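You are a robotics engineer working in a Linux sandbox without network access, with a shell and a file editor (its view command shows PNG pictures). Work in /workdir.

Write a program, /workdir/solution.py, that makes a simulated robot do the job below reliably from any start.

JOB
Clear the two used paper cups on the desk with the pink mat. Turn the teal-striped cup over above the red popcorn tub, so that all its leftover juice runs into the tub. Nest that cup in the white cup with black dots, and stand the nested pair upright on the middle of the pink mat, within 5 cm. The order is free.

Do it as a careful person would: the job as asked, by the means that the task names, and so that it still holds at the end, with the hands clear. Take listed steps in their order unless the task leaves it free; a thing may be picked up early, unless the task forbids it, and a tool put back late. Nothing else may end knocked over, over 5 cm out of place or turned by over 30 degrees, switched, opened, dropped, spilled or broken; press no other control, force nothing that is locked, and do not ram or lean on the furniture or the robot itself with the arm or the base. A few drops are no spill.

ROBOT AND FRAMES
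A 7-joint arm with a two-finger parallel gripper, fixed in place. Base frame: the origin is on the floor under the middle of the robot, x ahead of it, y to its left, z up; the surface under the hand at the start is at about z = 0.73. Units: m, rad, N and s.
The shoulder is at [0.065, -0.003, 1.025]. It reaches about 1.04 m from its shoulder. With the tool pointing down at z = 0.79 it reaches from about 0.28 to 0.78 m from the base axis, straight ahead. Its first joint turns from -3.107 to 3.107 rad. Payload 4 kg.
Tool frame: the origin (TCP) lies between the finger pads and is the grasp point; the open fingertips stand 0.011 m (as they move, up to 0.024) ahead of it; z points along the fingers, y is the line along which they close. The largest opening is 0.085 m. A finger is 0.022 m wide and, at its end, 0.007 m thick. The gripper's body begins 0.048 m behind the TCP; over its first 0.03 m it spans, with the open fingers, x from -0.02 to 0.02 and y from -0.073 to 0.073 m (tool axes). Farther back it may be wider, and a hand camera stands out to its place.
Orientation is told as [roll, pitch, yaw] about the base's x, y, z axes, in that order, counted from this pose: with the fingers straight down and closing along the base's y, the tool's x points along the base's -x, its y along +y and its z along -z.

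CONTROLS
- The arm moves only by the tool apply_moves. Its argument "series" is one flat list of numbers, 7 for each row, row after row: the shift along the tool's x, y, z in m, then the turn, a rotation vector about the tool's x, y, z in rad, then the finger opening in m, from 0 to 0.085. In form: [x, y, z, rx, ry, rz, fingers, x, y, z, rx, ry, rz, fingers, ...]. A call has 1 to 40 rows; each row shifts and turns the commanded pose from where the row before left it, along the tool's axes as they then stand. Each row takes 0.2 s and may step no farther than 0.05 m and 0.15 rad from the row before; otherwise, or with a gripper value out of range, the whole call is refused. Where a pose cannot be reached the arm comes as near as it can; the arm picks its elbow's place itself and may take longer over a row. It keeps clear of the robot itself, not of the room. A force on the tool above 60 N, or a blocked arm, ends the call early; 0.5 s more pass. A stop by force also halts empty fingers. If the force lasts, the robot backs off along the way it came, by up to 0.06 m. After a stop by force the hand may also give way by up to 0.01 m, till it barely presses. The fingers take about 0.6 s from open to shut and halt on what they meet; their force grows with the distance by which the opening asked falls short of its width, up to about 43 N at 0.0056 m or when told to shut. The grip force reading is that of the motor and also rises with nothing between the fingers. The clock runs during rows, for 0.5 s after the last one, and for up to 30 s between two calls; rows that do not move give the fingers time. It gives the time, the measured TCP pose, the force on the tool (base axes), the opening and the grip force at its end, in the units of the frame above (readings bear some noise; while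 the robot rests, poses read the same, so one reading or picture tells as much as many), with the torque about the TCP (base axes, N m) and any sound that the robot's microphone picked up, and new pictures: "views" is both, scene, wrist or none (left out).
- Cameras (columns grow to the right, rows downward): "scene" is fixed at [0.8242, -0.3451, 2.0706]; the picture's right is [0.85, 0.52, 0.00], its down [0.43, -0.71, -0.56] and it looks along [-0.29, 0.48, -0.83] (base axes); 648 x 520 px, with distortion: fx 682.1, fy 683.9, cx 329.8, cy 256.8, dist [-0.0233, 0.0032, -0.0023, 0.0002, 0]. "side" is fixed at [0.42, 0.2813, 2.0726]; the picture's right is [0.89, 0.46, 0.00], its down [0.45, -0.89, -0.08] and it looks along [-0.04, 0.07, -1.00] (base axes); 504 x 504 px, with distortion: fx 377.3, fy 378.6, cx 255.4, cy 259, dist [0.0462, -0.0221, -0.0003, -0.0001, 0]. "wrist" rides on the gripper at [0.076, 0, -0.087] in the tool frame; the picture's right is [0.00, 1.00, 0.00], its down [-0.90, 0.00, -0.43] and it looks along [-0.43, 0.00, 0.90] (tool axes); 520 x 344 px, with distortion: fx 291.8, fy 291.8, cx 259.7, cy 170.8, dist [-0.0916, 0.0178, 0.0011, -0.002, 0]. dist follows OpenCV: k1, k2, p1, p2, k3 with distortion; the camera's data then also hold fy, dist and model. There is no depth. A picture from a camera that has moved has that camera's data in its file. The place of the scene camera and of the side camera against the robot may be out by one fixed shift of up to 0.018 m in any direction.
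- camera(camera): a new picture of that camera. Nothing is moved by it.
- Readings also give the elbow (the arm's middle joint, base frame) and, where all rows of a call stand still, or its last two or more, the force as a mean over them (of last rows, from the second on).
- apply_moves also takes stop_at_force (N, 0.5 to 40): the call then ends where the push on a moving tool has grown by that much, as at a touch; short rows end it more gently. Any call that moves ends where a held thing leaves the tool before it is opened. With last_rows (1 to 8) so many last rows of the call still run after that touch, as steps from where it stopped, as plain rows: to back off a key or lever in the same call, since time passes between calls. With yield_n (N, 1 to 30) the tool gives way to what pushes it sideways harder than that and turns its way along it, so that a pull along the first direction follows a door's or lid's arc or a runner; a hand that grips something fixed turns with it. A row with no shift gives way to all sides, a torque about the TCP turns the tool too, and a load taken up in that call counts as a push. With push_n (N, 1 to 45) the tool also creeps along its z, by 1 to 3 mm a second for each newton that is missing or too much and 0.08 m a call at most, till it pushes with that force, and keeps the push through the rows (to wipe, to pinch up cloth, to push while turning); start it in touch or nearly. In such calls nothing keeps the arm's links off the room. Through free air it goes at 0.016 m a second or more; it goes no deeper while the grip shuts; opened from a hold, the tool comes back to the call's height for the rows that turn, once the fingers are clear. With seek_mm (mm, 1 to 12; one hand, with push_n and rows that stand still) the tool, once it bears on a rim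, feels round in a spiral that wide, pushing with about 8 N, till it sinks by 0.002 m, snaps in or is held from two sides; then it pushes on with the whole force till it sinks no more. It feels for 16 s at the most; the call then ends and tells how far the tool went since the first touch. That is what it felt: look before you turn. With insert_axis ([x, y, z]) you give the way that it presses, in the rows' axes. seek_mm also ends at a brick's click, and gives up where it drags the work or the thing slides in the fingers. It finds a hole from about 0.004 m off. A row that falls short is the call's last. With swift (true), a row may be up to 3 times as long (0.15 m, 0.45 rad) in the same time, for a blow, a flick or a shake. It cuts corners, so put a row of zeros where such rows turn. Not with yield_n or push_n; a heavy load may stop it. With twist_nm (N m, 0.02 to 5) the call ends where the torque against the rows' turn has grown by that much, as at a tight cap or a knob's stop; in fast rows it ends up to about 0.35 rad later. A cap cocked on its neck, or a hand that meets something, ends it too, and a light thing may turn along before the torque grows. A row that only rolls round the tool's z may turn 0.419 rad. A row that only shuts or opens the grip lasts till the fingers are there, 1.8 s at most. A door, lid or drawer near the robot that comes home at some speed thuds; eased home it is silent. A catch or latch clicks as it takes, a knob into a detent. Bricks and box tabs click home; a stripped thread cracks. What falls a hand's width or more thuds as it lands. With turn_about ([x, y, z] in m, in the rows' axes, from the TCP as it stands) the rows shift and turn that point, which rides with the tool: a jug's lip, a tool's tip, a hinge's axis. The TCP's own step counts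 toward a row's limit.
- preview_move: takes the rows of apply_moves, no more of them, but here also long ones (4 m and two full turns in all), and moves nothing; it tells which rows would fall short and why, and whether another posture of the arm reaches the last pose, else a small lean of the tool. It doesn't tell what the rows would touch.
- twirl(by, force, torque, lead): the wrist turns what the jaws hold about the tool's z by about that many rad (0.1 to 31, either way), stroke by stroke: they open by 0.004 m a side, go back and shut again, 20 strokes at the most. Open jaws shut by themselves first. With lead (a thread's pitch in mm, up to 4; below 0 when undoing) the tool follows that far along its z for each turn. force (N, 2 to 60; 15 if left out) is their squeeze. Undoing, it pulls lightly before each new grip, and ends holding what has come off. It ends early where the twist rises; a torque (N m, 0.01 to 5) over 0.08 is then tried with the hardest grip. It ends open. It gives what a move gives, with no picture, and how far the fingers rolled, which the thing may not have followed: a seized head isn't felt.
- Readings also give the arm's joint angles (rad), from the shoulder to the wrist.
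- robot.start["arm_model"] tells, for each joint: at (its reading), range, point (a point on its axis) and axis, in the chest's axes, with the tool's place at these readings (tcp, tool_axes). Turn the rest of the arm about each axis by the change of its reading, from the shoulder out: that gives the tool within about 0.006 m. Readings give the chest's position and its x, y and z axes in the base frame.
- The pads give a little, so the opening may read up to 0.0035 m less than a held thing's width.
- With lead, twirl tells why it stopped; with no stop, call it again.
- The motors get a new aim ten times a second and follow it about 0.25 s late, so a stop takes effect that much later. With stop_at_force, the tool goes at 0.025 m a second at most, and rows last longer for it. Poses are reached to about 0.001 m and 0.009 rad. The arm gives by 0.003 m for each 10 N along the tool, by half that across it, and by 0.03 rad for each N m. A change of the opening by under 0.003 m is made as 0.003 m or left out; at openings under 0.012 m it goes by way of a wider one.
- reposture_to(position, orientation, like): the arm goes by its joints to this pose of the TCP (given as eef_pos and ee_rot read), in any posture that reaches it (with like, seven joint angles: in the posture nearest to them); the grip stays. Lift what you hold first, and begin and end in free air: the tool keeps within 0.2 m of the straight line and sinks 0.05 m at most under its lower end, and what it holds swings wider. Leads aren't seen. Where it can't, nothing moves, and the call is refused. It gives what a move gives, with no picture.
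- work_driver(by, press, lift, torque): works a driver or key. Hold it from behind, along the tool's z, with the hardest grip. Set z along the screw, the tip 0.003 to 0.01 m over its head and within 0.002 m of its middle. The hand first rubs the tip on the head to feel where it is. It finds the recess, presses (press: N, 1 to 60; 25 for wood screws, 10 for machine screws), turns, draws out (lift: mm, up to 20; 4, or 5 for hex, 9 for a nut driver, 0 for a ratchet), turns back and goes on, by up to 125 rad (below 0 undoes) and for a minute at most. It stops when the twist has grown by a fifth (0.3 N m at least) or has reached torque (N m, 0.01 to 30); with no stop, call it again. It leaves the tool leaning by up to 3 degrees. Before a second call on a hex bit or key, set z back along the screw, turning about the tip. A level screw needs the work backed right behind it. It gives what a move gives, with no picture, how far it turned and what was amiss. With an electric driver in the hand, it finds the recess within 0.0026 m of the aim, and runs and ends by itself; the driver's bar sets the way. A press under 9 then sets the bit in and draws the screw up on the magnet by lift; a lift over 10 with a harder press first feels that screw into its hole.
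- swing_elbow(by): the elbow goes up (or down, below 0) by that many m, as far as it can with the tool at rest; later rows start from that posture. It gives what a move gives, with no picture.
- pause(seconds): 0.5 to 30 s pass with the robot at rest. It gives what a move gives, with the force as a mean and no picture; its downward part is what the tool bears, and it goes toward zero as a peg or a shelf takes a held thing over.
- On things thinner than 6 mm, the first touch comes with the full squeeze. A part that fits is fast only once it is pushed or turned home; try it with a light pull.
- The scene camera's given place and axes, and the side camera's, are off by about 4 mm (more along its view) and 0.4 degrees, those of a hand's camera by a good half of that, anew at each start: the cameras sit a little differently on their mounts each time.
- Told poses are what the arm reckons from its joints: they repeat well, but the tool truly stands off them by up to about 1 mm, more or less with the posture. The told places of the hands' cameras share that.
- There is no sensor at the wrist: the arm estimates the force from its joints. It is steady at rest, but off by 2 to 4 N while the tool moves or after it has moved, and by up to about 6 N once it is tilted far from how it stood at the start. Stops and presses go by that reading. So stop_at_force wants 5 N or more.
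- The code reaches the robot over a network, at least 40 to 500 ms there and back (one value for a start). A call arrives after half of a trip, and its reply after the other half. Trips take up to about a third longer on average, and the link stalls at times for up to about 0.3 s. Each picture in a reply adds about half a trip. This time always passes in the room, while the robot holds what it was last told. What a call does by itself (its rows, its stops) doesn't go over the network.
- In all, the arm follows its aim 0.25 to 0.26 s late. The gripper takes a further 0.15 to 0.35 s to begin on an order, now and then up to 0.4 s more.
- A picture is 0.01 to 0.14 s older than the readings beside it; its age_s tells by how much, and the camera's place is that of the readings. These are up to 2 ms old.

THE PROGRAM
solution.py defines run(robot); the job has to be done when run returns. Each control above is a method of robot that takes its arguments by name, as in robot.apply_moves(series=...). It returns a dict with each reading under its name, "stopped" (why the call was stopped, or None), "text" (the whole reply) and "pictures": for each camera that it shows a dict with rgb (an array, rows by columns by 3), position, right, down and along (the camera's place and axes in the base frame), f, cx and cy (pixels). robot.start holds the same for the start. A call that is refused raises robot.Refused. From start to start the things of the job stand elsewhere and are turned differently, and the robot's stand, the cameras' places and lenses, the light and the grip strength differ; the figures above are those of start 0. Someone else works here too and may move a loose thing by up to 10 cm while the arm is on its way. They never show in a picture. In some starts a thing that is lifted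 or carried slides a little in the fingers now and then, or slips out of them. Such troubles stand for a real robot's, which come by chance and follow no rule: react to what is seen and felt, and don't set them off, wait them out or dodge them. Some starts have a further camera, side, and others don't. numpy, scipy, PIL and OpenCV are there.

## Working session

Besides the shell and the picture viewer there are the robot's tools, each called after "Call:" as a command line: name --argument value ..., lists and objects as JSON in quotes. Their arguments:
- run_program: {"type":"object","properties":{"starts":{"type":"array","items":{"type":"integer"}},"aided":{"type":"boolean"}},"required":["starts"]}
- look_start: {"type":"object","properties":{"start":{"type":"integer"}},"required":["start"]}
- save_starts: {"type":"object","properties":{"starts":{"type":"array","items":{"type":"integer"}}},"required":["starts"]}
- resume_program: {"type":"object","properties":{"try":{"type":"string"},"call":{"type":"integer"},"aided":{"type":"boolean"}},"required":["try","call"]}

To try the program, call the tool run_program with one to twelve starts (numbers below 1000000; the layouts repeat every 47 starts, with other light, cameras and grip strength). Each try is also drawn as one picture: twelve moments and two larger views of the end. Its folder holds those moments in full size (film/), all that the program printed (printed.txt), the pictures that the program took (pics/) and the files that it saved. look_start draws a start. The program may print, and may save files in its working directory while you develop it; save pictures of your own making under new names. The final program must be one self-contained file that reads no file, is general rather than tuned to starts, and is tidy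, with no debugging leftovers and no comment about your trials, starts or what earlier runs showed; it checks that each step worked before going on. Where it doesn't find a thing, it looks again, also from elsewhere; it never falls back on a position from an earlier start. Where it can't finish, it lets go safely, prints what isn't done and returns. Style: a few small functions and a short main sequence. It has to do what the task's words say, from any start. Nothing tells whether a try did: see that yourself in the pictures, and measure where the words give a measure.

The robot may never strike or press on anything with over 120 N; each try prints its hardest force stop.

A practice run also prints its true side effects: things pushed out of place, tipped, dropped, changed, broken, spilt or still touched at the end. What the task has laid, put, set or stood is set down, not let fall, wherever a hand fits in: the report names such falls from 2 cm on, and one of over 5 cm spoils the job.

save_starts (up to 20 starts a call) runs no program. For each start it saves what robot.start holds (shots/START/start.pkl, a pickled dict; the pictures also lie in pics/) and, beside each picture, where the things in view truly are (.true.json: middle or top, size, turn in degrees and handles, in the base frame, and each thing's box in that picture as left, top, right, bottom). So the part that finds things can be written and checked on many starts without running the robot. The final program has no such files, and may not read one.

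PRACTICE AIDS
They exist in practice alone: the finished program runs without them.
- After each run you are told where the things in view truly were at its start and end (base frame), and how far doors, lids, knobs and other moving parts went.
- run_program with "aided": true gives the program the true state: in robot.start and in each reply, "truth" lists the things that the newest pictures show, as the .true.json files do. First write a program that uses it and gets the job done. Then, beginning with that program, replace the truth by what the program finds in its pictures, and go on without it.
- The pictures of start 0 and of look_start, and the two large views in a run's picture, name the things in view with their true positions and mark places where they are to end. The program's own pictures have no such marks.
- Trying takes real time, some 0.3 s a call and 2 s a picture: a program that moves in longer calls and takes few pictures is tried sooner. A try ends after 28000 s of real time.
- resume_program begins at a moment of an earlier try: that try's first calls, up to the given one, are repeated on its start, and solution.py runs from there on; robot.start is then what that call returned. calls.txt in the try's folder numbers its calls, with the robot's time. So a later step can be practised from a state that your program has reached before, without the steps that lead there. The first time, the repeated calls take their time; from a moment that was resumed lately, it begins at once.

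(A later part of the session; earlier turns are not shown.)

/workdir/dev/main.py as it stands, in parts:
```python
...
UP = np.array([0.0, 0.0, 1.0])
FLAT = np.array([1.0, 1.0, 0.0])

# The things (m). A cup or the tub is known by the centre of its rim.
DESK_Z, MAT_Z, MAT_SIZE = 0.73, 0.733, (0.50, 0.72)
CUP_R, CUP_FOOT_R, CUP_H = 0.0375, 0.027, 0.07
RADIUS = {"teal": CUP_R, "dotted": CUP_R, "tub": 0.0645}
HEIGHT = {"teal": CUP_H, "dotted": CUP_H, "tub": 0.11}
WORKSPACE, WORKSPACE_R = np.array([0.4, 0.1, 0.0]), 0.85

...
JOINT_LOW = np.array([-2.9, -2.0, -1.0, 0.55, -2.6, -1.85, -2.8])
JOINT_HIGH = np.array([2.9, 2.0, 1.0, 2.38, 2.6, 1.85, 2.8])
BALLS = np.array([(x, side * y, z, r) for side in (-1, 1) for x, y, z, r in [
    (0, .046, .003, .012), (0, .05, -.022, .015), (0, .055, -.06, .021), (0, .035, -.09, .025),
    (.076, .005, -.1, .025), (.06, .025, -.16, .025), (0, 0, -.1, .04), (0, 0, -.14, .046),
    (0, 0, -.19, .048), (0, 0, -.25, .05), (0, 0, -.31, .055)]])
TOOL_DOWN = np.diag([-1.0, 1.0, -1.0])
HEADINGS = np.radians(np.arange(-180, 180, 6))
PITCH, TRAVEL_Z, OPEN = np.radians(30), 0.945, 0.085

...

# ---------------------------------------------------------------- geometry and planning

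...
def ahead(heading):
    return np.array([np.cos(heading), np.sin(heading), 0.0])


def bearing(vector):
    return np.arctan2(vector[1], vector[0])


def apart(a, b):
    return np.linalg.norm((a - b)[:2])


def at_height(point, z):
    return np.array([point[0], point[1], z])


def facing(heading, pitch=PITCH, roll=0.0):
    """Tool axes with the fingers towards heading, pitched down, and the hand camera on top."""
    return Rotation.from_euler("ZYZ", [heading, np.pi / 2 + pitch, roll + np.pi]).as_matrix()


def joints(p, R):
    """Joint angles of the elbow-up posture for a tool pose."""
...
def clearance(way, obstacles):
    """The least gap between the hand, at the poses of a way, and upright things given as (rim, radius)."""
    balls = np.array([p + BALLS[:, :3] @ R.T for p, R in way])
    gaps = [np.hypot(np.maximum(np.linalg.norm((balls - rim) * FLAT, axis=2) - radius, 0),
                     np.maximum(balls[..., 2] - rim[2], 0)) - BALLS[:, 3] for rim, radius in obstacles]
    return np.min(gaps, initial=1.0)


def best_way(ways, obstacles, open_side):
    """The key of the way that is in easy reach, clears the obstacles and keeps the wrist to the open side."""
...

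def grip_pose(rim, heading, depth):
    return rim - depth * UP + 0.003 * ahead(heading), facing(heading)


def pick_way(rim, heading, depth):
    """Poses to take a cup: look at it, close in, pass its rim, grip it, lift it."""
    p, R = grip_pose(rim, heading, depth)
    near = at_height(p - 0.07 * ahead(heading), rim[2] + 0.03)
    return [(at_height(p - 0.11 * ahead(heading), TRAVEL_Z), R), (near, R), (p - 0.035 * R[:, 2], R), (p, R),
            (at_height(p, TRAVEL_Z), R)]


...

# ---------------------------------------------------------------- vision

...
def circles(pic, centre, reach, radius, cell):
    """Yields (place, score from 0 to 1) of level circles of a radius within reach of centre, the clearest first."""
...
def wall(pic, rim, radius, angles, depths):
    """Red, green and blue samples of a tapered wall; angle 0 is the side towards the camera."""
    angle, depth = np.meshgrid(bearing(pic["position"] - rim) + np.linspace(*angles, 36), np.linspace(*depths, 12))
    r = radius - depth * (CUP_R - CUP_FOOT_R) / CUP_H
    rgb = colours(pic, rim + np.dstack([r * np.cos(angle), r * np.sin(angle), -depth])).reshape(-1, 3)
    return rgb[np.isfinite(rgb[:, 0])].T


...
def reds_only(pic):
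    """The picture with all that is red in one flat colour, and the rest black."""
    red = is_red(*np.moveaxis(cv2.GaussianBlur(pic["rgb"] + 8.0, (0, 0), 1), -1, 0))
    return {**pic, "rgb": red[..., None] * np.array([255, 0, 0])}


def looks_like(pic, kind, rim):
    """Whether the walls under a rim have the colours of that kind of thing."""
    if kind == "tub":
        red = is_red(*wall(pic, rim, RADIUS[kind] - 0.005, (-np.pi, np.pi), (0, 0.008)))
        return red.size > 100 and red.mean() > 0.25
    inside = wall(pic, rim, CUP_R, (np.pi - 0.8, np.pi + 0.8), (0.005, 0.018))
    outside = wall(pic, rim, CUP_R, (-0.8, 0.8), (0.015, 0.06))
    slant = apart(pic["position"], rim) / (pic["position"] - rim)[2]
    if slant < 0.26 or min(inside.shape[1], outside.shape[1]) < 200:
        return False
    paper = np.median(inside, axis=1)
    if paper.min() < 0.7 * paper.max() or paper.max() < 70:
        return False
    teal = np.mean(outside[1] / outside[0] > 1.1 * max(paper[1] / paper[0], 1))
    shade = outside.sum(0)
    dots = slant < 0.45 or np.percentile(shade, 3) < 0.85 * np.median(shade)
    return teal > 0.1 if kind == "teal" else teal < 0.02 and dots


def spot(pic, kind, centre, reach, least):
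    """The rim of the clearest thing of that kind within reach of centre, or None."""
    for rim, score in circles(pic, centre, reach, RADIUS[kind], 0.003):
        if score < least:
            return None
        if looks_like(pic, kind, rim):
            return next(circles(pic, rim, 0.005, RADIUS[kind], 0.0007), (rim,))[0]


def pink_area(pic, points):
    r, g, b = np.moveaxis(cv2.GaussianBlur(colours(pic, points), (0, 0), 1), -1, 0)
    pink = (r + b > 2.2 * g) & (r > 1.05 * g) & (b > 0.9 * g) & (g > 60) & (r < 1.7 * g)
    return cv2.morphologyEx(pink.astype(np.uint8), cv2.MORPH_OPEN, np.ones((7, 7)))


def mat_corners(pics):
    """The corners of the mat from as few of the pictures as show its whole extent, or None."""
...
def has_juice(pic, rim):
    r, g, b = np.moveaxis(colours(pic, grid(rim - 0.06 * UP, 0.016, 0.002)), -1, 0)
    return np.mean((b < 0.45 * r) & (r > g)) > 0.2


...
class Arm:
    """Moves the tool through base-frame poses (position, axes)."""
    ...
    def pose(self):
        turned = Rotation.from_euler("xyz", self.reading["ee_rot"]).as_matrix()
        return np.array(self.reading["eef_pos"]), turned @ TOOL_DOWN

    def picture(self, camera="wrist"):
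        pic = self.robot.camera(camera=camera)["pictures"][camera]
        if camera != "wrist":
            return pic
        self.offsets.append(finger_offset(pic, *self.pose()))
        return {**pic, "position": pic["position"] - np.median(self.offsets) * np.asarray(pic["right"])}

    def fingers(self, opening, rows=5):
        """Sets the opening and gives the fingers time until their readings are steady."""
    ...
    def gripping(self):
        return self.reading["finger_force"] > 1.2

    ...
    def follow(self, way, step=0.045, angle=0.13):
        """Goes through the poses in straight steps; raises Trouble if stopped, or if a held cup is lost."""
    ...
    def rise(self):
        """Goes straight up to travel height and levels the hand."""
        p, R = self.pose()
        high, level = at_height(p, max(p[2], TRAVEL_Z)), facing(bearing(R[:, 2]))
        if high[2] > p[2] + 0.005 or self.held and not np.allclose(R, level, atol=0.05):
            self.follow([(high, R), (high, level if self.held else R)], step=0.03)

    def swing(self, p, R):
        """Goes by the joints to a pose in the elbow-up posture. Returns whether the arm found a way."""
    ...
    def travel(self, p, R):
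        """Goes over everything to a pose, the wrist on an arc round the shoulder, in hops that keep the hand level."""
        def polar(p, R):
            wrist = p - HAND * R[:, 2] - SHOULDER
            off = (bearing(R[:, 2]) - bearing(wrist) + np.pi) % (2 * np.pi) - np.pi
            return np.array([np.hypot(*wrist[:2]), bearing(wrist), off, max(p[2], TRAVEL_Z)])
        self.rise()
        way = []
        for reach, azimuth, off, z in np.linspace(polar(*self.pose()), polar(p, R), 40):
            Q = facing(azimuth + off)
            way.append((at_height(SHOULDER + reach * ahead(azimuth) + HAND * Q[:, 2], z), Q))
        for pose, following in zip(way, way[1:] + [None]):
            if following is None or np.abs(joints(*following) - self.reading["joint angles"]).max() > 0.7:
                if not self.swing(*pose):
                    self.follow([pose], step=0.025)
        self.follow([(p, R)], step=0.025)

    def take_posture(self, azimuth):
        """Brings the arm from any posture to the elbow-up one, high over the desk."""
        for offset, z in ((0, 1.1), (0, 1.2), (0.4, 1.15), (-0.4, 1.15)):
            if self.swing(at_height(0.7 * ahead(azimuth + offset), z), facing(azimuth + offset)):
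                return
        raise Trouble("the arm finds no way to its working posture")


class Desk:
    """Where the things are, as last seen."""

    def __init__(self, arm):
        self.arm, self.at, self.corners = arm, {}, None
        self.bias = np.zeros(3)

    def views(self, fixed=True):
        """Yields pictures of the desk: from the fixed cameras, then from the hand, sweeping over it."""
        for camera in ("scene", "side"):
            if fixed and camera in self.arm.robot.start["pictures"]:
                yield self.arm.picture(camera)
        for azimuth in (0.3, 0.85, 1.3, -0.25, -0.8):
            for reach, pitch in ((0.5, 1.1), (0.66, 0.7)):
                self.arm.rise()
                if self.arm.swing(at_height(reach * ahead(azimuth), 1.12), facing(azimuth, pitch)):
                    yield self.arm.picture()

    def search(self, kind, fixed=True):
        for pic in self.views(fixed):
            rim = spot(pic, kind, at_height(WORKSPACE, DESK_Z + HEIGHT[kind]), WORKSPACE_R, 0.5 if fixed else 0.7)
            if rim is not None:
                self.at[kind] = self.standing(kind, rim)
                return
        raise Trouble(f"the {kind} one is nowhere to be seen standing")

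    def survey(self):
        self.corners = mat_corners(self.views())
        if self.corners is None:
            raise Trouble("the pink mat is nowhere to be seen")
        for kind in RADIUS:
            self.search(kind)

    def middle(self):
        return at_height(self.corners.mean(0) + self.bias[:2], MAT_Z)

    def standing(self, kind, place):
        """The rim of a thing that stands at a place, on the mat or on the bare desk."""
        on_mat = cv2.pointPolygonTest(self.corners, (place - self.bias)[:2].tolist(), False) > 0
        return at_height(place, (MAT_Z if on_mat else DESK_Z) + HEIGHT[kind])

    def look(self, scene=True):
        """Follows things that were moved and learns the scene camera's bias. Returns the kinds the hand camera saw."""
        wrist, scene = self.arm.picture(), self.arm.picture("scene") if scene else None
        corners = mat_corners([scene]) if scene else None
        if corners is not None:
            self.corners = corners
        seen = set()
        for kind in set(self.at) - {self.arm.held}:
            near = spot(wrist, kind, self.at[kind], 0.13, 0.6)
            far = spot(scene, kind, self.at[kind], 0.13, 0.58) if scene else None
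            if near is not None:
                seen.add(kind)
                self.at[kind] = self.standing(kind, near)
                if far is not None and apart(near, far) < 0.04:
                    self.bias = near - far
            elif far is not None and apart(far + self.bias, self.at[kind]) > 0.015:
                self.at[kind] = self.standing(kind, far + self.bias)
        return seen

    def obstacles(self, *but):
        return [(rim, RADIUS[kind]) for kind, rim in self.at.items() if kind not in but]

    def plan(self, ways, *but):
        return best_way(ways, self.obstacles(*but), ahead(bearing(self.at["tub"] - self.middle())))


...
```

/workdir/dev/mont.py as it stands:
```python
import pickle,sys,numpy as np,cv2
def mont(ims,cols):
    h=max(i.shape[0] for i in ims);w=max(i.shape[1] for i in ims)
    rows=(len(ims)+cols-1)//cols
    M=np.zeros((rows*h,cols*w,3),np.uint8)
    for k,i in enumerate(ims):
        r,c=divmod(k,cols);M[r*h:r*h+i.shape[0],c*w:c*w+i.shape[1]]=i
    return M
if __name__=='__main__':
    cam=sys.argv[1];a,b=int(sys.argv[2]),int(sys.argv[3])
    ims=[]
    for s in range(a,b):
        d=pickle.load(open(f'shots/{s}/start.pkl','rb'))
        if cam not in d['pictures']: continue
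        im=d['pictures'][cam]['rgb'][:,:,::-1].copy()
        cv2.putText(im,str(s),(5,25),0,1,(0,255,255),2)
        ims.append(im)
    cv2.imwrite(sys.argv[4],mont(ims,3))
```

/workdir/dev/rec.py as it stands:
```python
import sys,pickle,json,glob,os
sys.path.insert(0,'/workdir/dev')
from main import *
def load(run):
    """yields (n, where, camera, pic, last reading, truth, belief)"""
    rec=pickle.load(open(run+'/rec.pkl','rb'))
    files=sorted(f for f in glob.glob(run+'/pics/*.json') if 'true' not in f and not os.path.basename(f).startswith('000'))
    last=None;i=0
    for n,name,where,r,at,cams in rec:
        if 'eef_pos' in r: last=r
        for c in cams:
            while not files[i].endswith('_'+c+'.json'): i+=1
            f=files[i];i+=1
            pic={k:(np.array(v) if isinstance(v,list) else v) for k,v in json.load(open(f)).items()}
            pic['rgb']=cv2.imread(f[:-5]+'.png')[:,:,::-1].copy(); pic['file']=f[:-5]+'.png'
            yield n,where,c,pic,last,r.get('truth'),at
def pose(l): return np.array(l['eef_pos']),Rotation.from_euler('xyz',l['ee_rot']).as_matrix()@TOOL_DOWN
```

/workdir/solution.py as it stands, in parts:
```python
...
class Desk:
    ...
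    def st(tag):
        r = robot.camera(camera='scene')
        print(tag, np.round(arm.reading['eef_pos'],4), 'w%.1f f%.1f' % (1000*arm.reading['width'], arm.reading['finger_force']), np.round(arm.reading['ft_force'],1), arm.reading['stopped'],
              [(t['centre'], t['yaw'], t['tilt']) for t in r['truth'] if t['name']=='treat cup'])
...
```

Call:
resume_program --try "008_start4" --call 87 --aided true

```text
start 4: the program ran to its end; ended at 163 s after 41 calls; force stops 0; side effects: none; picture: runs/009_start4/film.png
truly, at the start (base frame, m): treat cup middle [0.331, 0.148, 0.765], turned 12.0 degrees; popcorn tub middle [0.605, -0.03, 0.785], turned 41.0 degrees; treat cup middle [0.538, 0.32, 0.765], turned -140.0 degrees; pink desk mat middle [0.18, 0.619, 0.731], turned 47.0 degrees
truly, at the end (base frame, m): treat cup middle [0.169, 0.633, 0.79], turned 35.0 degrees; popcorn tub middle [0.605, -0.03, 0.785], turned 41.0 degrees; treat cup middle [0.169, 0.633, 0.768], turned -99.0 degrees; pink desk mat middle [0.18, 0.619, 0.731], turned 47.0 degrees; plate pack middle [0.301, 1.008, 0.74], turned 45.0 degrees; plate pack middle [0.566, 0.778, 0.74], turned 45.0 degrees
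start [0.1706 0.6279 0.894 ] w70.8 f3.9 [-1.5  0.4 -3.4] None [([0.17, 0.628, 0.858], 0.0, 0), ([0.171, 0.628, 0.768], -104.0, 0)]
low [0.171  0.6288 0.842 ] w70.8 f3.9 [-4.  -0.4 -4.7] None [([0.17, 0.629, 0.806], 0.0, 0), ([0.171, 0.628, 0.768], -104.0, 0)]
released [0.1709 0.6286 0.842 ] w85.3 f0.1 [-3.7 -0.1 -4.6] None [([0.171, 0.628, 0.794], 0.0, 0), ([0.171, 0.628, 0.768], -104.0, 0)]
gripped [0.1707 0.6282 0.8261] w71.3 f4.9 [-4.9  0.6 -3.7] None [([0.17, 0.629, 0.793], 0.0, 0), ([0.171, 0.629, 0.768], -104.0, 0)]
turned [0.1707 0.6274 0.838 ] w70.8 f4.2 [-2.8  0.2 -3.6] None [([0.17, 0.629, 0.806], 17.0, 0), ([0.17, 0.63, 0.768], -102.0, 0)]
released [0.1704 0.6275 0.838 ] w85.3 f0.1 [-2.6  0.3 -3.4] None [([0.17, 0.63, 0.794], 20.0, 0), ([0.17, 0.63, 0.768], -102.0, 0)]
gripped [0.1706 0.6283 0.8261] w70.8 f4.2 [-2.8  0.7 -2.7] None [([0.169, 0.631, 0.793], 20.0, 0), ([0.169, 0.63, 0.768], -102.0, 0)]
turned [0.1713 0.6277 0.8381] w70.8 f4.1 [-5.   0.6 -4.1] None [([0.17, 0.63, 0.805], 3.0, 0), ([0.169, 0.63, 0.768], -107.0, 0)]
released [0.1709 0.6278 0.838 ] w85.3 f0.1 [-4.9  0.4 -3.9] None [([0.169, 0.63, 0.794], 3.0, 0), ([0.169, 0.63, 0.768], -107.0, 0)]
gripped [0.1705 0.6272 0.8259] w71.3 f4.3 [-4.5  0.5 -4.2] None [([0.17, 0.631, 0.793], 3.0, 1), ([0.169, 0.631, 0.768], -106.0, 0)]
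turned [0.1707 0.6288 0.8391] w70.8 f4.4 [-1.9  0.6 -4. ] None [([0.168, 0.633, 0.807], 32.0, 1), ([0.17, 0.632, 0.768], -101.0, 0)]
released [0.171  0.6285 0.8387] w85.3 f0.0 [-1.4  0.8 -3.8] None [([0.17, 0.632, 0.793], 33.0, 0), ([0.17, 0.632, 0.768], -100.0, 0)]
gripped [0.1709 0.6279 0.8257] w71.6 f5.6 [-1.9 -0.8 -3.8] None [([0.168, 0.633, 0.793], 33.0, 1), ([0.169, 0.633, 0.768], -100.0, 0)]
pushed [0.1709 0.628  0.8249] w71.6 f6.1 [-1.4 -0.8 -0.7] None [([0.168, 0.633, 0.792], 34.0, 1), ([0.169, 0.633, 0.768], -99.0, 0)]
pushed [0.1708 0.629  0.8195] w72.5 f7.8 [-1.4  0.1  3.7] None [([0.168, 0.633, 0.791], 34.0, 1), ([0.169, 0.633, 0.768], -99.0, 0)]
pushed [0.1706 0.629  0.8167] w72.8 f7.9 [-2.4  1.   6.5] None [([0.168, 0.633, 0.789], 35.0, 1), ([0.169, 0.633, 0.767], -99.0, 0)]
released [0.1711 0.6295 0.8191] w85.3 f0.2 [-3.2 -0.2 -3.1] None [([0.169, 0.633, 0.79], 35.0, 0), ([0.169, 0.633, 0.768], -99.0, 0)]
```

```bash
cd /workdir && cp dev/main.py dev/main_v1.py && python3 - <<'E'
s=open('dev/main.py').read()
def rep(a,b,cnt=1):
    global s
    assert s.count(a)>=1, a
    if cnt==1: assert s.count(a)==1, a
    s=s.replace(a,b)
rep('''# The things (m). A cup or the tub is known by the centre of its rim.
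DESK_Z, MAT_Z, MAT_SIZE = 0.73, 0.733, (0.50, 0.72)
CUP_R, CUP_FOOT_R, CUP_H = 0.0375, 0.027, 0.07
RADIUS = {"teal": CUP_R, "dotted": CUP_R, "tub": 0.0645}
HEIGHT = {"teal": CUP_H, "dotted": CUP_H, "tub": 0.11}
''','''# The things (m), each known by the centre of its top rim. In the pair, a band of the teal cup stands out.
DESK_Z, MAT_Z, MAT_SIZE = 0.73, 0.733, (0.50, 0.72)
CUP_R, CUP_FOOT_R, CUP_H, BAND = 0.0375, 0.027, 0.07, 0.025
RADIUS = {"teal": CUP_R, "dotted": CUP_R, "pair": CUP_R, "tub": 0.0645}
HEIGHT = {"teal": CUP_H, "dotted": CUP_H, "pair": CUP_H + BAND, "tub": 0.11}
NAME = {"teal": "the teal cup", "dotted": "the dotted cup", "pair": "the nested pair", "tub": "the tub"}
''')
a=s.index('PITCH, TRAVEL_Z, OPEN ='); b=s.index('# ---------------------------------------------------------------- geometry')
s=s[:a]+'''TRAVEL_Z, OPEN = 0.945, 0.085

# Grips: the TCP's depth under the top rim, the fingers' pitch, and an opening that squeezes the paper by about 5 N.
DEPTH = {"teal": 0.016, "dotted": 0.016, "pair": 0.016 + BAND}
PITCH = {"teal": np.radians(30), "dotted": np.radians(30), "pair": np.radians(12)}
SQUEEZE, FINGER_REACH = 0.066, 0.021


class Trouble(Exception):
    """A step did not work out."""


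'''+s[b:]
rep('def facing(heading, pitch=PITCH, roll=0.0):','def facing(heading, pitch, roll=0.0):')
a=s.index('def grip_pose('); b=s.index('# ---------------------------------------------------------------- vision')
s=s[:a]+'''def pick_way(kind, rim, heading):
    """Poses to take a cup: look at it, close in, pass its rim, grip it, lift it."""
    p, R = rim - DEPTH[kind] * UP, facing(heading, PITCH[kind])
    places = (at_height(p - 0.11 * ahead(heading), TRAVEL_Z), rim - 0.07 * ahead(heading) + 0.03 * UP,
              p - 0.035 * R[:, 2], p, at_height(p, TRAVEL_Z))
    return [(place, R) for place in places]


def nest_way(rim, heading):
    """Poses to nest the held cup: see the other cup beyond it, hover, enter until the fingers near the other's rim."""
    above, R = rim + (CUP_H - DEPTH["teal"] + 0.02) * UP, facing(heading, PITCH["teal"])
    return [(above - 0.2 * ahead(heading), R), (above, R), (rim + FINGER_REACH * UP, R)]


def pour_way(tub, heading, side):
    """Poses that roll the held cup upside down with its lip over the tub's middle and the hand just clear of the tub."""
    pitch, way = PITCH["teal"], []
    axis = facing(heading, pitch).T @ UP
    for degrees in range(5, 166, 5):
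        R = facing(heading, np.interp(degrees, (110, 165), (pitch, -pitch / 2)), side * np.radians(degrees))
        up = R @ axis
        slope = (up * up[2] - UP) / np.hypot(*up[:2])
        lip = DEPTH["teal"] * up + CUP_R * slope
        foot = (DEPTH["teal"] - CUP_H) * up + CUP_FOOT_R * slope
        lowest = min(lip[2], foot[2], (BALLS[:, :3] @ R[2] - BALLS[:, 3]).min())
        way.append((tub - 0.012 * ahead(bearing(up)) - lip * FLAT + (0.02 - lowest) * UP, R))
    return way


'''+s[b:]
a=s.index('    inside = wall(pic, rim, CUP_R, (np.pi'); b=s.index('def pink_area(')
s=s[:a]+'''    inside = wall(pic, rim, CUP_R, (np.pi - 0.8, np.pi + 0.8), (0.005, 0.018))
    band = wall(pic, rim, CUP_R, (-0.8, 0.8), (0.005, BAND - 0.005))
    body = wall(pic, rim - (HEIGHT[kind] - CUP_H) * UP, CUP_R, (-0.8, 0.8), (0.015, 0.06))
    slant = apart(pic["position"], rim) / (pic["position"] - rim)[2]
    if slant < 0.26 or min(inside.shape[1], band.shape[1], body.shape[1]) < 200:
        return False
    paper = np.median(inside, axis=1)
    if paper.min() < 0.7 * paper.max() or paper.max() < 70:
        return False
    teal_band, teal_body = (np.mean(g / r > 1.1 * max(paper[1] / paper[0], 1)) for r, g, _ in (band, body))
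    shade = body.sum(0)
    dotted = teal_body < 0.02 and (slant < 0.45 or np.percentile(shade, 3) < 0.85 * np.median(shade))
    return {"teal": teal_body > 0.1, "dotted": dotted, "pair": dotted and teal_band > 0.1}[kind]


def spot(pic, kind, centre, reach, least, possible=lambda rim: True):
    """The rim of the clearest thing of that kind within reach of centre, or None."""
    for rim, score in circles(pic, centre, reach, RADIUS[kind], 0.003):
        if score < least:
            return None
        if possible(rim) and looks_like(pic, kind, rim):
            return next(circles(pic, rim, 0.005, RADIUS[kind], 0.0007), (rim,))[0]


'''+s[b:]
rep('''        high, level = at_height(p, max(p[2], TRAVEL_Z)), facing(bearing(R[:, 2]))
        if high[2] > p[2] + 0.005 or self.held and not np.allclose(R, level, atol=0.05):
            self.follow([(high, R), (high, level if self.held else R)], step=0.03)
''','''        high = at_height(p, max(p[2], TRAVEL_Z))
        level = facing(bearing(R[:, 2]), PITCH[self.held]) if self.held else R
        if high[2] > p[2] + 0.005 or not np.allclose(R, level, atol=0.05):
            self.follow([(high, R), (high, level)], step=0.03)
''')
rep('"""Goes straight up to travel height and levels the hand."""','"""Goes straight up to travel height and levels a held cup."""')
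rep('''off, max(p[2], TRAVEL_Z)])''','''off, np.arcsin(-R[2, 2]), max(p[2], TRAVEL_Z)])''')
rep('''        for reach, azimuth, off, z in np.linspace(polar(*self.pose()), polar(p, R), 40):
            Q = facing(azimuth + off)''','''        for reach, azimuth, off, pitch, z in np.linspace(polar(*self.pose()), polar(p, R), 40):
            Q = facing(azimuth + off, pitch)''')
rep('''            if following is None or np.abs(joints(*following) - self.reading["joint angles"]).max() > 0.7:''',
    '''            hop = 0.7 if self.held else 1.4
            if following is None or np.abs(joints(*following) - self.reading["joint angles"]).max() > hop:''')
rep('facing(azimuth + offset)):','facing(azimuth + offset, 0.5)):')
a=s.index('class Desk:')
s=s[:a]+'''class Desk:
    """Where the things are, as last seen; None for a thing that is in the hand or has to be searched for."""

    def __init__(self, arm):
        self.arm, self.at, self.corners = arm, dict.fromkeys(("teal", "dotted", "tub")), None
        self.bias, self.poured = np.zeros(3), False

    def views(self, fixed=True):
        """Yields pictures of the desk: from the fixed cameras, then from the hand, sweeping over it."""
        for camera in ("scene", "side"):
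            if fixed and camera in self.arm.robot.start["pictures"]:
                yield self.arm.picture(camera)
        for azimuth in (0.3, 0.85, 1.3, -0.25, -0.8):
            for reach, pitch in ((0.5, 1.1), (0.66, 0.7)):
                self.arm.rise()
                if self.arm.swing(at_height(reach * ahead(azimuth), 1.12), facing(azimuth, pitch)):
                    yield self.arm.picture()

    def search(self, kind, fixed=True):
        centre, self.at[kind] = at_height(WORKSPACE, DESK_Z + HEIGHT[kind]), None
        for pic in self.views(fixed):
            rim = spot(pic, kind, centre, WORKSPACE_R, 0.5 if fixed else 0.7, self.on_desk)
            if rim is not None:
                self.at[kind] = self.standing(kind, rim)
                return
        raise Trouble(f"{NAME[kind]} is nowhere to be seen standing")

    def survey(self):
        """Finds whatever is not known."""
        if self.corners is None:
            self.corners = mat_corners(self.views())
        if self.corners is None:
            raise Trouble("the pink mat is nowhere to be seen")
        for kind in self.at:
            if self.at[kind] is None:
                self.search(kind)

    def middle(self):
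        return at_height(self.corners.mean(0) + self.bias[:2], MAT_Z)

    def on_desk(self, place):
        """Whether a place lies behind the desk's front edge, along which the mat runs."""
        across = min(np.diff(self.corners[:3], axis=0), key=np.linalg.norm)
        across = ahead(bearing(across * np.sign(across @ self.middle()[:2])))
        return (place - self.middle()) @ across > -MAT_SIZE[0] / 2 - 0.04

    def standing(self, kind, place):
        """The rim of a thing that stands at a place, on the mat or on the bare desk."""
        on_mat = cv2.pointPolygonTest(self.corners, (place - self.bias)[:2].tolist(), False) > 0
        return at_height(place, (MAT_Z if on_mat else DESK_Z) + HEIGHT[kind])

    def look(self, scene=True):
        """Follows things that were moved and learns the scene camera's bias. Returns the kinds the hand camera saw."""
        wrist, scene = self.arm.picture(), self.arm.picture("scene") if scene else None
        corners = mat_corners([scene]) if scene else None
        if corners is not None:
            self.corners = corners
        seen = set()
        for kind, rim in self.at.items():
            near = spot(wrist, kind, rim, 0.13, 0.6) if rim is not None else None
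            far = spot(scene, kind, rim, 0.13, 0.58) if rim is not None and scene else None
            if near is not None:
                seen.add(kind)
                self.at[kind] = self.standing(kind, near)
                if far is not None and apart(near, far) < 0.04:
                    self.bias = near - far
            elif far is not None and apart(far + self.bias, rim) > 0.015:
                self.at[kind] = self.standing(kind, far + self.bias)
        return seen

    def obstacles(self, but=None):
        return [(rim, RADIUS[kind]) for kind, rim in self.at.items() if kind != but and rim is not None]

    def plan(self, ways, but=None):
        along = ahead(bearing(self.middle()) - np.pi / 2)
        return best_way(ways, self.obstacles(but), along)

    def free_place(self):
        """A place on the mat that is off its middle, in easy reach and away from the other things."""
        def worth(place):
            gaps = [apart(place, rim) - radius for rim, radius in self.obstacles()]
            return min([0.12] + gaps) - 0.3 * abs(np.hypot(*place[:2]) - 0.6) - 0.02 * bearing(place)
        return max((self.middle() + 0.19 * ahead(heading) for heading in HEADINGS), key=worth)


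# ---------------------------------------------------------------- handling

def inspect(arm, desk, kind):
    """Brings the hand to where it sees a cup well and has a clear way to it. Returns that way's heading."""
    for misses in range(6):
        expected = desk.at[kind]
        heading = desk.plan({h: pick_way(kind, expected, h) for h in HEADINGS}, kind)
        way = pick_way(kind, expected, heading)
        room = min(clearance(way, desk.obstacles(kind)) - 0.004, 0.03)
        arm.travel(*way[0])
        seen = kind in desk.look()
        way = pick_way(kind, desk.at[kind], heading)
        if apart(desk.at[kind], expected) > 0.035 or clearance(way, desk.obstacles(kind)) < room:
            continue
        if seen:
            return heading
        desk.search(kind, fixed=misses % 2 == 0)
    raise Trouble(f"{NAME[kind]} was not where it seemed to be")


def pick(arm, desk, kind, heading):
    """Takes an inspected cup between the fingers, making sure at each stage that it still stands there."""
    rim = desk.at[kind]
    arm.follow(pick_way(kind, rim, heading)[1:2], step=0.03)
    if kind not in desk.look(scene=False) or apart(desk.at[kind], rim) > 0.005:
        raise Trouble(f"{NAME[kind]} has moved")
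    rim = desk.at[kind]
    _, _, passing, (p, R), _ = pick_way(kind, rim, heading)
    arm.follow([passing, (p, R)], step=0.015)
    place, score = next(circles(arm.picture(), rim, 0.02, CUP_R, 0.002), (rim, 0))
    if score < 0.4 or apart(place, rim) > 0.007:
        raise Trouble(f"{NAME[kind]} is not between the fingers")
    arm.fingers(SQUEEZE)
    if arm.reading["finger_force"] < 2:
        arm.fingers(SQUEEZE - 0.003)
    if not arm.gripping():
        raise Trouble(f"the fingers did not take {NAME[kind]}")
    arm.held, desk.at[kind] = kind, None
    arm.follow([(p + 0.015 * UP, R)], step=0.005)


def let_go(arm):
    arm.held = None
    arm.fingers(OPEN)
    p, R = arm.pose()
    arm.follow([(p + 0.04 * UP, R)], step=0.02)


def set_down(arm, desk, place):
    """Stands the held cup at a place."""
    kind, rim = arm.held, desk.standing(arm.held, place)
    ways = {h: pick_way(kind, rim + 0.0005 * UP, h) for h in HEADINGS}
    *_, (p, R), above = ways[desk.plan(ways)]
    arm.travel(*above)
    arm.follow([(p + 0.02 * UP, R)], step=0.03)
    arm.follow([(p, R)], step=0.006)
    desk.at[kind] = rim
    let_go(arm)


def centre(arm, desk, kind, tolerance):
    """Stands a cup on the middle of the mat, unless it is seen to stand there."""
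    for _ in range(3):
        heading = inspect(arm, desk, kind)
        if apart(desk.at[kind], desk.middle()) < tolerance:
            return
        pick(arm, desk, kind, heading)
        set_down(arm, desk, desk.middle())
    raise Trouble(f"{NAME[kind]} does not stay on the middle of the mat")


def pour(arm, desk):
    """Turns the held cup over above the tub, once the tub is seen under its lip."""
    for _ in range(4):
        tub = desk.at["tub"]
        ways = {(h, side): pour_way(tub, h, side) for h in HEADINGS[::2] for side in (-1, 1)}
        heading, side = desk.plan({key: way[::-3] for key, way in ways.items()}, "tub")
        way = ways[heading, side]
        level = (way[0][0], facing(heading, PITCH["teal"]))
        arm.travel(*level)
        arm.follow(way[:8], step=0.02, angle=0.09)
        found = spot(reds_only(arm.picture()), "tub", tub, 0.12, 0.17)
        if found is not None and apart(found, tub) < 0.015:
            way = pour_way(found, heading, side)
            arm.follow(way[7:22], step=0.02, angle=0.045)
            arm.follow(way[22:] + way[-1:] * 12, step=0.02, angle=0.09)
            arm.follow(way[::-2] + [level])
            if not has_juice(arm.picture(), arm.pose()[0] + DEPTH["teal"] * UP):
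                return
            continue
        arm.follow([level], angle=0.09)
        desk.at["tub"] = found
        if found is None:
            break
    raise Trouble("the juice could not be poured into the tub")


def nest(arm, desk):
    """Lowers the held cup into the dotted one and lets go."""
    for _ in range(4):
        expected = desk.at["dotted"]
        heading = desk.plan({h: nest_way(expected, h) for h in HEADINGS}, "dotted")
        arm.travel(*nest_way(expected, heading)[0])
        seen = "dotted" in desk.look()
        if apart(desk.at["dotted"], expected) < 0.01:
            break
    if not seen or apart(desk.at["dotted"], expected) >= 0.01:
        raise Trouble("the dotted cup is not where it was")
    _, above, inside = nest_way(desk.at["dotted"], heading)
    arm.follow([above], step=0.03)
    arm.follow([inside], step=0.007)
    let_go(arm)


# ---------------------------------------------------------------- the job

def get_ready(arm, desk):
    """find the things and take up a working posture"""
    arm.take_posture(bearing(desk.at["dotted"]))


def centre_dotted(arm, desk):
    """stand the dotted cup on the middle of the mat"""
    centre(arm, desk, "dotted", 0.015)


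def empty_and_nest(arm, desk):
    """pour the juice into the tub and nest the teal cup in the dotted one"""
    pick(arm, desk, "teal", inspect(arm, desk, "teal"))
    if not desk.poured:
        pour(arm, desk)
        desk.poured = True
    nest(arm, desk)
    desk.at = {"pair": desk.standing("pair", desk.at["dotted"]), "tub": desk.at["tub"]}
    try:
        inspect(arm, desk, "pair")
    except Trouble:
        desk.at = {"teal": None, "dotted": None, "tub": desk.at["tub"]}
        raise


def centre_pair(arm, desk):
    """leave the nested pair on the middle of the mat"""
    centre(arm, desk, "pair", 0.025)
    p, R = arm.pose()
    arm.follow([(p + 0.08 * UP, R)])


def make_safe(arm, desk):
    """Stands down what is held and takes the open hand up out of the way."""
    if arm.held:
        set_down(arm, desk, desk.free_place())
    elif arm.opening < OPEN:
        let_go(arm)
    arm.rise()


def attempt(step, arm, desk, tries=5):
    """Runs a step until it works, looking anew for lost things in between. Returns whether it worked."""
    for _ in range(tries):
        try:
            make_safe(arm, desk)
            desk.survey()
            step(arm, desk)
            return True
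        except (Trouble, arm.robot.Refused) as trouble:
            print(f"{step.__name__}: {trouble}")
    return False


def run(robot):
    arm = Arm(robot)
    desk = Desk(arm)
    steps = [get_ready, centre_dotted, empty_and_nest, centre_pair]
    while steps and attempt(steps[0], arm, desk):
        steps.pop(0)
    if steps:
        try:
            make_safe(arm, desk)
        except (Trouble, robot.Refused) as trouble:
            print(f"make_safe: {trouble}")
    print("Not done: " + "; ".join(step.__doc__ for step in steps) if steps else "Done.")
'''
open('dev/main.py','w').write(s)
E
cat dev/t4.py | head -40; cat dev/t5.py | head -50; ls shots/0 shots/0/pics
```

```text
import sys,pickle,json,time,warnings
sys.path.insert(0,'dev')
from main import *
for s in range(20):
  d=pickle.load(open(f'shots/{s}/start.pkl','rb'))
  T=json.load(open(f'shots/{s}/pics/000_scene.true.json'))['things']
  o=''
  for cam in ('scene','side','wrist'):
    pic=d['pictures'][cam]; o+=' |'
    for k,t in (('teal',T[0]),('dotted',T[2]),('tub',T[1])):
        r=spot(pic,k,at_height(WORKSPACE,DESK_Z+HEIGHT[k]),WORKSPACE_R,.5 if cam!='wrist' else .7)
        o+=' %4s'%('-' if r is None else round(1000*apart(r,np.array(t['centre']))))
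    c=mat_corners([pic]); o+=' m%3s'%('-' if c is None else round(1000*apart(np.r_[c.mean(0),0],np.array(T[3]['centre']))))
  print('%2d'%s,o)
from rec import *
from mont import mont
import itertools
ims=[]
for run in ('runs/007_start0','runs/007_start4'):
  k=0
  for n,w,c,pic,l,T,at in load(run):
    if w.endswith('pour/picture') and k<2:
        k+=1
        tub=at_height(np.array([t for t in T if 'tub' in t['name']][0]['centre']),.84)
        print(run,n,[(np.round(1000*(p-tub)[:2]).tolist(),round(float(s),2),looks_like(pic,'tub',p)) for p,s in itertools.islice(circles(pic,tub,.12,RADIUS['tub'],.003),3)])
        ims.append(pic['rgb'][:,:,::-1])
cv2.imwrite('dev/m.png',cv2.resize(mont(ims,2),None,fx=.8,fy=.8))
def skew(pic,p,R):
    y,z=np.meshgrid(np.linspace(-.07,.07,281),np.linspace(-.025,.01,36))
    shade=np.log(colours(pic,p+np.dstack([0*y,y,z])@R.T).sum(2))
    edge=np.nan_to_num(np.gradient(shade,axis=1))
    match=-sum(np.convolve(r,r) for r in edge)[280-32:280+33]
    return (match.argmax()-32)*.00025
for run in ('runs/007_start0','runs/007_start4'):
  o=[];e=[]
  for n,w,c,pic,l,T,at in load(run):
    if c=='wrist' and l and n<60:
        p,R=pose(l); o.append(round(1000*skew(pic,p,R),1))
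        if w.endswith('pick/look/picture'):
            k='dotted' if 'dotted' in w else 'teal'
            f=spot(pic,k,at[k],.13,.6)
            if f is not None:
                t=min((np.array(t['centre']) for t in T),key=lambda t:apart(t,f)); e.append((round(1000*(f-t)@R[:,1],1),round(1000*(f-t)@ahead(bearing(R[:,2])),1)))
  print(run,np.array(o),np.array(e).tolist())
o=[]
for s in range(20):
    d=pickle.load(open(f'shots/{s}/start.pkl','rb')); o.append(round(1000*skew(d['pictures']['wrist'],*pose(d)),1))
print(np.array(o))
shots/0:
pics
start.pkl

shots/0/pics:
000_scene.json
000_scene.png
000_scene.true.json
000_side.json
000_side.png
000_side.true.json
000_wrist.json
000_wrist.png
000_wrist.true.json
```

```bash
cd /workdir && python3 - <<'E'
s=open('dev/main.py').read()
a='''        along = ahead(bearing(self.middle()) - np.pi / 2)
        return best_way(ways, self.obstacles(but), along)
'''
assert a in s
s=s.replace(a,'''        return best_way(ways, self.obstacles(but), self.open_side)
''')
s=s.replace('''            if self.at[kind] is None:
                self.search(kind)
''','''            if self.at[kind] is None:
                self.search(kind)
        self.open_side = ahead(bearing(self.at["tub"] - self.middle()))
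''')
s=s.replace('self.bias, self.poured = np.zeros(3), False','self.bias, self.open_side, self.poured = np.zeros(3), np.zeros(3), False')
open('dev/main.py','w').write(s)
E
cat > dev/t7.py <<'E'
import sys,pickle,json,time
sys.path.insert(0,'dev')
from main import *
class R_: pass
def ex(way):
    q=np.array([joints(p,R) for p,R in way]); return np.maximum(JOINT_LOW-q,q-JOINT_HIGH).max()
for s in range(20):
    d=pickle.load(open(f'shots/{s}/start.pkl','rb'))
    T=json.load(open(f'shots/{s}/pics/000_scene.true.json'))['things']
    r=R_(); r.start=d; r.camera=lambda camera:{'pictures':d['pictures']}
    arm=Arm(r); desk=Desk(arm); t=time.time(); desk.survey(); t=time.time()-t
    C={k:np.array(T[i]['centre']) for k,i in (('teal',0),('tub',1),('dotted',2),('mat',3))}
    o='%2d mat %s yaw %4d err'%(s,C['mat'][:2],T[3]['yaw'])+''.join(' %2d'%(1000*apart(desk.at[k],C[k])) for k in desk.at)
    across=min(np.diff(desk.corners[:3],axis=0),key=np.linalg.norm); across=ahead(bearing(across*np.sign(across@desk.middle()[:2])))
    o+=' edge %.2f'%min((C[k]-desk.middle())@across for k in desk.at)
    def rep(name,ways,but):
        global o
        k=desk.plan(ways,but); h=k if np.isscalar(k) else k[0]
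        o+=' | %s h%4d ex%5.2f gap%3d'%(name,np.degrees(h),ex(ways[k]),min(999,1000*clearance(ways[k],desk.obstacles(but))))
    rep('dot',{h:pick_way('dotted',desk.at['dotted'],h) for h in HEADINGS},'dotted')
    desk.at['dotted']=desk.standing('dotted',desk.middle())
    rep('teal',{h:pick_way('teal',desk.at['teal'],h) for h in HEADINGS},'teal')
    desk.at['teal']=None
    rep('pour',{(h,sd):pour_way(desk.at['tub'],h,sd)[::-3] for h in HEADINGS[::2] for sd in (-1,1)},'tub')
    rep('nest',{h:nest_way(desk.at['dotted'],h) for h in HEADINGS},'dotted')
    rep('pair',{h:pick_way('pair',desk.standing('pair',desk.middle()),h) for h in HEADINGS},'dotted')
    print(o)
E
python3 dev/t7.py
```

```text
 0 mat [0.216 0.654] yaw   47 err 18 22 13 edge -0.22 | dot h  42 ex-0.56 gap 59 | teal h   0 ex-0.17 gap 93 | pour h -48 ex-0.00 gap309 | nest h 102 ex-0.14 gap224 | pair h  96 ex-0.13 gap256
 1 mat [0.251 0.619] yaw   47 err  7 15 12 edge -0.21 | dot h  36 ex-0.44 gap 71 | teal h  48 ex-0.18 gap269 | pour h  48 ex-0.21 gap527 | nest h 108 ex-0.28 gap348 | pair h 102 ex-0.20 gap364
 2 mat [0.145 0.654] yaw   47 err 19 20 26 edge -0.21 | dot h  78 ex-0.25 gap 68 | teal h  96 ex-0.16 gap167 | pour h  48 ex-0.16 gap641 | nest h 114 ex-0.25 gap333 | pair h 108 ex-0.18 gap376
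 3 mat [0.495 0.279] yaw -179 err 13  8 12 edge -0.12 | dot h  -6 ex-0.17 gap 73 | teal h  36 ex-0.18 gap103 | pour h   0 ex-0.02 gap648 | nest h  78 ex-0.24 gap223 | pair h  78 ex-0.21 gap252
 4 mat [0.18  0.619] yaw   47 err 22 22 12 edge -0.25 | dot h  72 ex-0.23 gap100 | teal h 102 ex-0.14 gap132 | pour h  48 ex-0.03 gap721 | nest h 114 ex-0.25 gap281 | pair h 108 ex-0.18 gap330
 5 mat [0.145 0.654] yaw   47 err  9 10 12 edge -0.11 | dot h  84 ex-0.25 gap 61 | teal h  48 ex-0.12 gap 52 | pour h -48 ex-0.01 gap333 | nest h 114 ex-0.20 gap235 | pair h 108 ex-0.14 gap276
 6 mat [0.145 0.654] yaw   47 err 18 18 22 edge -0.22 | dot h  54 ex-0.18 gap 46 | teal h -42 ex-0.20 gap100 | pour h -59 ex-0.00 gap390 | nest h 114 ex-0.24 gap266 | pair h 108 ex-0.17 gap312
 7 mat [0.216 0.654] yaw   47 err 14 10 17 edge -0.17 | dot h  24 ex-0.32 gap 50 | teal h   0 ex-0.14 gap108 | pour h  72 ex 0.01 gap585 | nest h 108 ex-0.19 gap186 | pair h 102 ex-0.14 gap205
 8 mat [0.216 0.583] yaw   47 err 17 22 17 edge -0.24 | dot h   6 ex-0.13 gap 53 | teal h  84 ex-0.16 gap170 | pour h  59 ex-0.14 gap574 | nest h 114 ex-0.27 gap253 | pair h 108 ex-0.16 gap277
 9 mat [0.18  0.619] yaw   47 err 18 18 20 edge -0.14 | dot h  84 ex-0.15 gap 48 | teal h -12 ex-0.21 gap 90 | pour h  59 ex-0.02 gap610 | nest h 114 ex-0.23 gap201 | pair h 114 ex-0.26 gap210
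10 mat [0.216 0.654] yaw   47 err  6  7  5 edge -0.13 | dot h  42 ex-0.24 gap 58 | teal h  84 ex-0.23 gap132 | pour h  59 ex-0.17 gap602 | nest h 108 ex-0.24 gap293 | pair h 102 ex-0.19 gap322
11 mat [0.18  0.619] yaw   47 err 11  9 11 edge -0.11 | dot h 108 ex-0.19 gap 36 | teal h -12 ex-0.17 gap 85 | pour h  59 ex-0.01 gap608 | nest h 114 ex-0.20 gap203 | pair h 114 ex-0.24 gap211
12 mat [0.216 0.583] yaw   47 err  7  2  4 edge -0.16 | dot h  29 ex-0.16 gap 51 | teal h  84 ex-0.16 gap 57 | pour h  59 ex-0.02 gap538 | nest h 114 ex-0.27 gap178 | pair h 108 ex-0.15 gap184
13 mat [0.18  0.689] yaw   47 err 20 22 24 edge -0.16 | dot h  96 ex-0.12 gap 56 | teal h  12 ex-0.19 gap119 | pour h  72 ex-0.00 gap581 | nest h 108 ex-0.21 gap191 | pair h 102 ex-0.18 gap211
14 mat [0.216 0.583] yaw   47 err 11  6 13 edge -0.17 | dot h  42 ex-0.64 gap186 | teal h  84 ex-0.20 gap114 | pour h  48 ex-0.07 gap606 | nest h 114 ex-0.27 gap230 | pair h 108 ex-0.15 gap265
15 mat [0.216 0.583] yaw   47 err 11  5  9 edge -0.21 | dot h  36 ex-0.49 gap231 | teal h  84 ex-0.23 gap 63 | pour h  48 ex-0.10 gap627 | nest h 114 ex-0.28 gap249 | pair h 108 ex-0.15 gap289
16 mat [0.216 0.654] yaw   47 err 13  9 11 edge -0.18 | dot h  78 ex-0.22 gap 52 | teal h  54 ex-0.26 gap259 | pour h  72 ex-0.25 gap425 | nest h 108 ex-0.25 gap235 | pair h 102 ex-0.19 gap265
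17 mat [0.216 0.654] yaw   47 err 19 21 23 edge -0.12 | dot h -24 ex-0.40 gap 50 | teal h  78 ex-0.18 gap 59 | pour h  59 ex-0.08 gap545 | nest h 108 ex-0.22 gap235 | pair h 102 ex-0.16 gap250
18 mat [0.216 0.654] yaw   47 err 17 11 19 edge -0.24 | dot h  54 ex-0.17 gap 51 | teal h -36 ex-0.14 gap 65 | pour h  72 ex 0.02 gap598 | nest h 108 ex-0.24 gap184 | pair h 102 ex-0.18 gap205
19 mat [0.515 0.31 ] yaw    2 err 24 26 33 edge -0.10 | dot h -29 ex-0.09 gap 60 | teal h  29 ex-0.18 gap113 | pour h   0 ex-0.06 gap675 | nest h  72 ex-0.15 gap266 | pair h  72 ex-0.15 gap296
```

```bash
cd /workdir && sed -i 's|-MAT_SIZE\[0\] / 2 - 0.04|-MAT_SIZE[0] / 2 - 0.07|' dev/main.py && cat > dev/wrap.py <<'E'


# ================= development logging only
import pickle as _pk, sys as _sys
_run = run
class _Log:
    def __init__(s, robot):
        s._r = robot; s.start = robot.start; s.Refused = robot.Refused; s.rec = []; s.n = 0; s.f = open('trace.txt', 'w'); s.last = None; s.T = None; s.off = None
    def __getattr__(s, name):
        def call(**k):
            r = getattr(s._r, name)(**k); s.n += 1
            fr = _sys._getframe(1); st = []
            while fr and fr.f_code.co_name not in ('run', 'attempt'): st.append(fr.f_code.co_name); fr = fr.f_back
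            line = '%d %s %s' % (s.n, '/'.join(st[::-1]), k.get('camera', len(k.get('series', [])) // 7))
            if 'eef_pos' in r:
                s.last = r
                line += ' t%.1f %s w%.1f f%.1f Fz%.0f' % (r['time_s'], np.round(r['eef_pos'], 3).tolist(), 1000 * r['width'], r['finger_force'], r['ft_force'][2])
            snap = False
            if 'truth' in r:
                T = ' '.join('%s%s/%d' % (t['name'][:1], t['centre'], t['tilt']) for t in r['truth'] if t['name'] in ('treat cup', 'popcorn tub'))
                cups = [t for t in r['truth'] if t['name'] == 'treat cup']
                if _D and _D[0].arm.held and cups and s.last:
                    p = np.array(s.last['eef_pos']); R = Rotation.from_euler('xyz', s.last['ee_rot']).as_matrix() @ TOOL_DOWN
                    t = min(cups, key=lambda t: np.linalg.norm(t['centre'] - p))
                    off = 1000 * facing(0, PITCH[_D[0].arm.held]) @ R.T @ (t['centre'] - p)
                    line += ' H%s/%d' % (np.round(off).astype(int).tolist(), t['tilt'])
                    snap = name != 'camera' and (s.off is None or np.linalg.norm(off - s.off) > 3)
                    if snap: s.off = off
                else:
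                    s.off = None
                    if T != s.T: line += ' T:' + T
                    s.T = T
            if r.get('stopped'): line += ' STOP ' + r['stopped'][:60]
            line += ''.join(' ##' + x for x in r['text'].split('\n') if 'sound' in x or 'heard' in x or 'short' in x)
            if 'eef_pos' in r: line += ' |q%s el%s' % (np.round(r['joint angles'], 1).tolist(), np.round(r['elbow'], 2).tolist())
            s.f.write(line + '\n'); s.f.flush()
            s.rec.append((s.n, name, '/'.join(st[::-1]), {a: b for a, b in r.items() if a != 'pictures'}, dict(_D[0].at) if _D else {}, list(r.get('pictures', {}))))
            if snap: s.camera(camera='wrist')
            return r
        return call
_D = []
_init = Desk.__init__
def _i(s, arm): _init(s, arm); _D.append(s)
Desk.__init__ = _i
def run(robot):
    r = _Log(robot)
    try: _run(r)
    finally: _pk.dump(r.rec, open('rec.pkl', 'wb'))
E
cat dev/main.py dev/wrap.py > solution.py && python3 -c "import solution"
```

```text
(no output)
```

Call:
run_program --starts '[0,1,2,3]' --aided true

```text
start 0: the program ran to its end; ended at 130 s after 80 calls; force stops 0; side effects: none; picture: runs/010_start0/film.png
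truly, at the start (base frame, m): treat cup middle [0.553, 0.295, 0.765], turned 139.0 degrees; popcorn tub middle [0.544, 0.071, 0.785], turned 32.0 degrees; treat cup middle [0.693, 0.51, 0.765], turned 59.0 degrees; pink desk mat middle [0.216, 0.654, 0.731], turned 47.0 degrees
truly, at the end (base frame, m): treat cup middle [0.212, 0.665, 0.794], turned -108.0 degrees; popcorn tub middle [0.544, 0.071, 0.785], turned 32.0 degrees; treat cup middle [0.212, 0.665, 0.768], turned 115.0 degrees; pink desk mat middle [0.216, 0.654, 0.731], turned 47.0 degrees
Done.

start 1: the program ran to its end; ended at 135 s after 89 calls; force stops 0; side effects: none; picture: runs/010_start1/film.png
truly, at the start (base frame, m): treat cup middle [0.567, 0.039, 0.765], turned -63.0 degrees; popcorn tub middle [0.797, 0.286, 0.785], turned 48.0 degrees; treat cup middle [0.696, 0.467, 0.765], turned -61.0 degrees; pink desk mat middle [0.251, 0.619, 0.731], turned 47.0 degrees
truly, at the end (base frame, m): treat cup middle [0.245, 0.62, 0.794], turned 2.0 degrees; popcorn tub middle [0.797, 0.286, 0.785], turned 48.0 degrees; treat cup middle [0.245, 0.62, 0.768], turned -3.0 degrees; pink desk mat middle [0.251, 0.619, 0.731], turned 47.0 degrees
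centre_dotted: the dotted cup has moved
Done.

start 2: the program ran to its end; ended at 127 s after 80 calls; force stops 0; side effects: none; picture: runs/010_start2/film.png
truly, at the start (base frame, m): treat cup middle [0.474, 0.069, 0.765], turned 65.0 degrees; popcorn tub middle [0.723, 0.203, 0.785], turned 91.0 degrees; treat cup middle [0.477, 0.353, 0.765], turned 27.0 degrees; pink desk mat middle [0.145, 0.654, 0.731], turned 47.0 degrees
truly, at the end (base frame, m): treat cup middle [0.135, 0.664, 0.795], turned 85.0 degrees; popcorn tub middle [0.723, 0.203, 0.785], turned 91.0 degrees; treat cup middle [0.135, 0.664, 0.768], turned 46.0 degrees; pink desk mat middle [0.145, 0.654, 0.731], turned 47.0 degrees
centre_dotted: the dotted cup has moved
Done.

start 3: the program ran to its end; ended at 72 s after 63 calls; force stops 0; side effects: none; picture: runs/010_start3/film.png
truly, at the start (base frame, m): treat cup middle [0.473, -0.132, 0.765], turned 79.0 degrees; popcorn tub middle [0.382, -0.438, 0.785], turned 13.0 degrees; treat cup middle [0.65, -0.306, 0.765], turned -167.0 degrees; pink desk mat middle [0.495, 0.279, 0.731], turned -179.0 degrees
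truly, at the end (base frame, m): treat cup middle [0.473, -0.132, 0.765], turned 79.0 degrees; popcorn tub middle [0.382, -0.438, 0.785], turned 13.0 degrees; treat cup middle [0.487, 0.291, 0.768], turned -80.0 degrees; pink desk mat middle [0.495, 0.279, 0.731], turned -178.0 degrees
centre_dotted: the dotted cup has moved
centre_dotted: the dotted cup is not between the fingers
centre_dotted: the dotted cup has moved
centre_dotted: the dotted cup has moved
centre_dotted: the dotted cup has moved
Not done: stand the dotted cup on the middle of the mat; pour the juice into the tub and nest the teal cup in the dotted one; leave the nested pair on the middle of the mat
```

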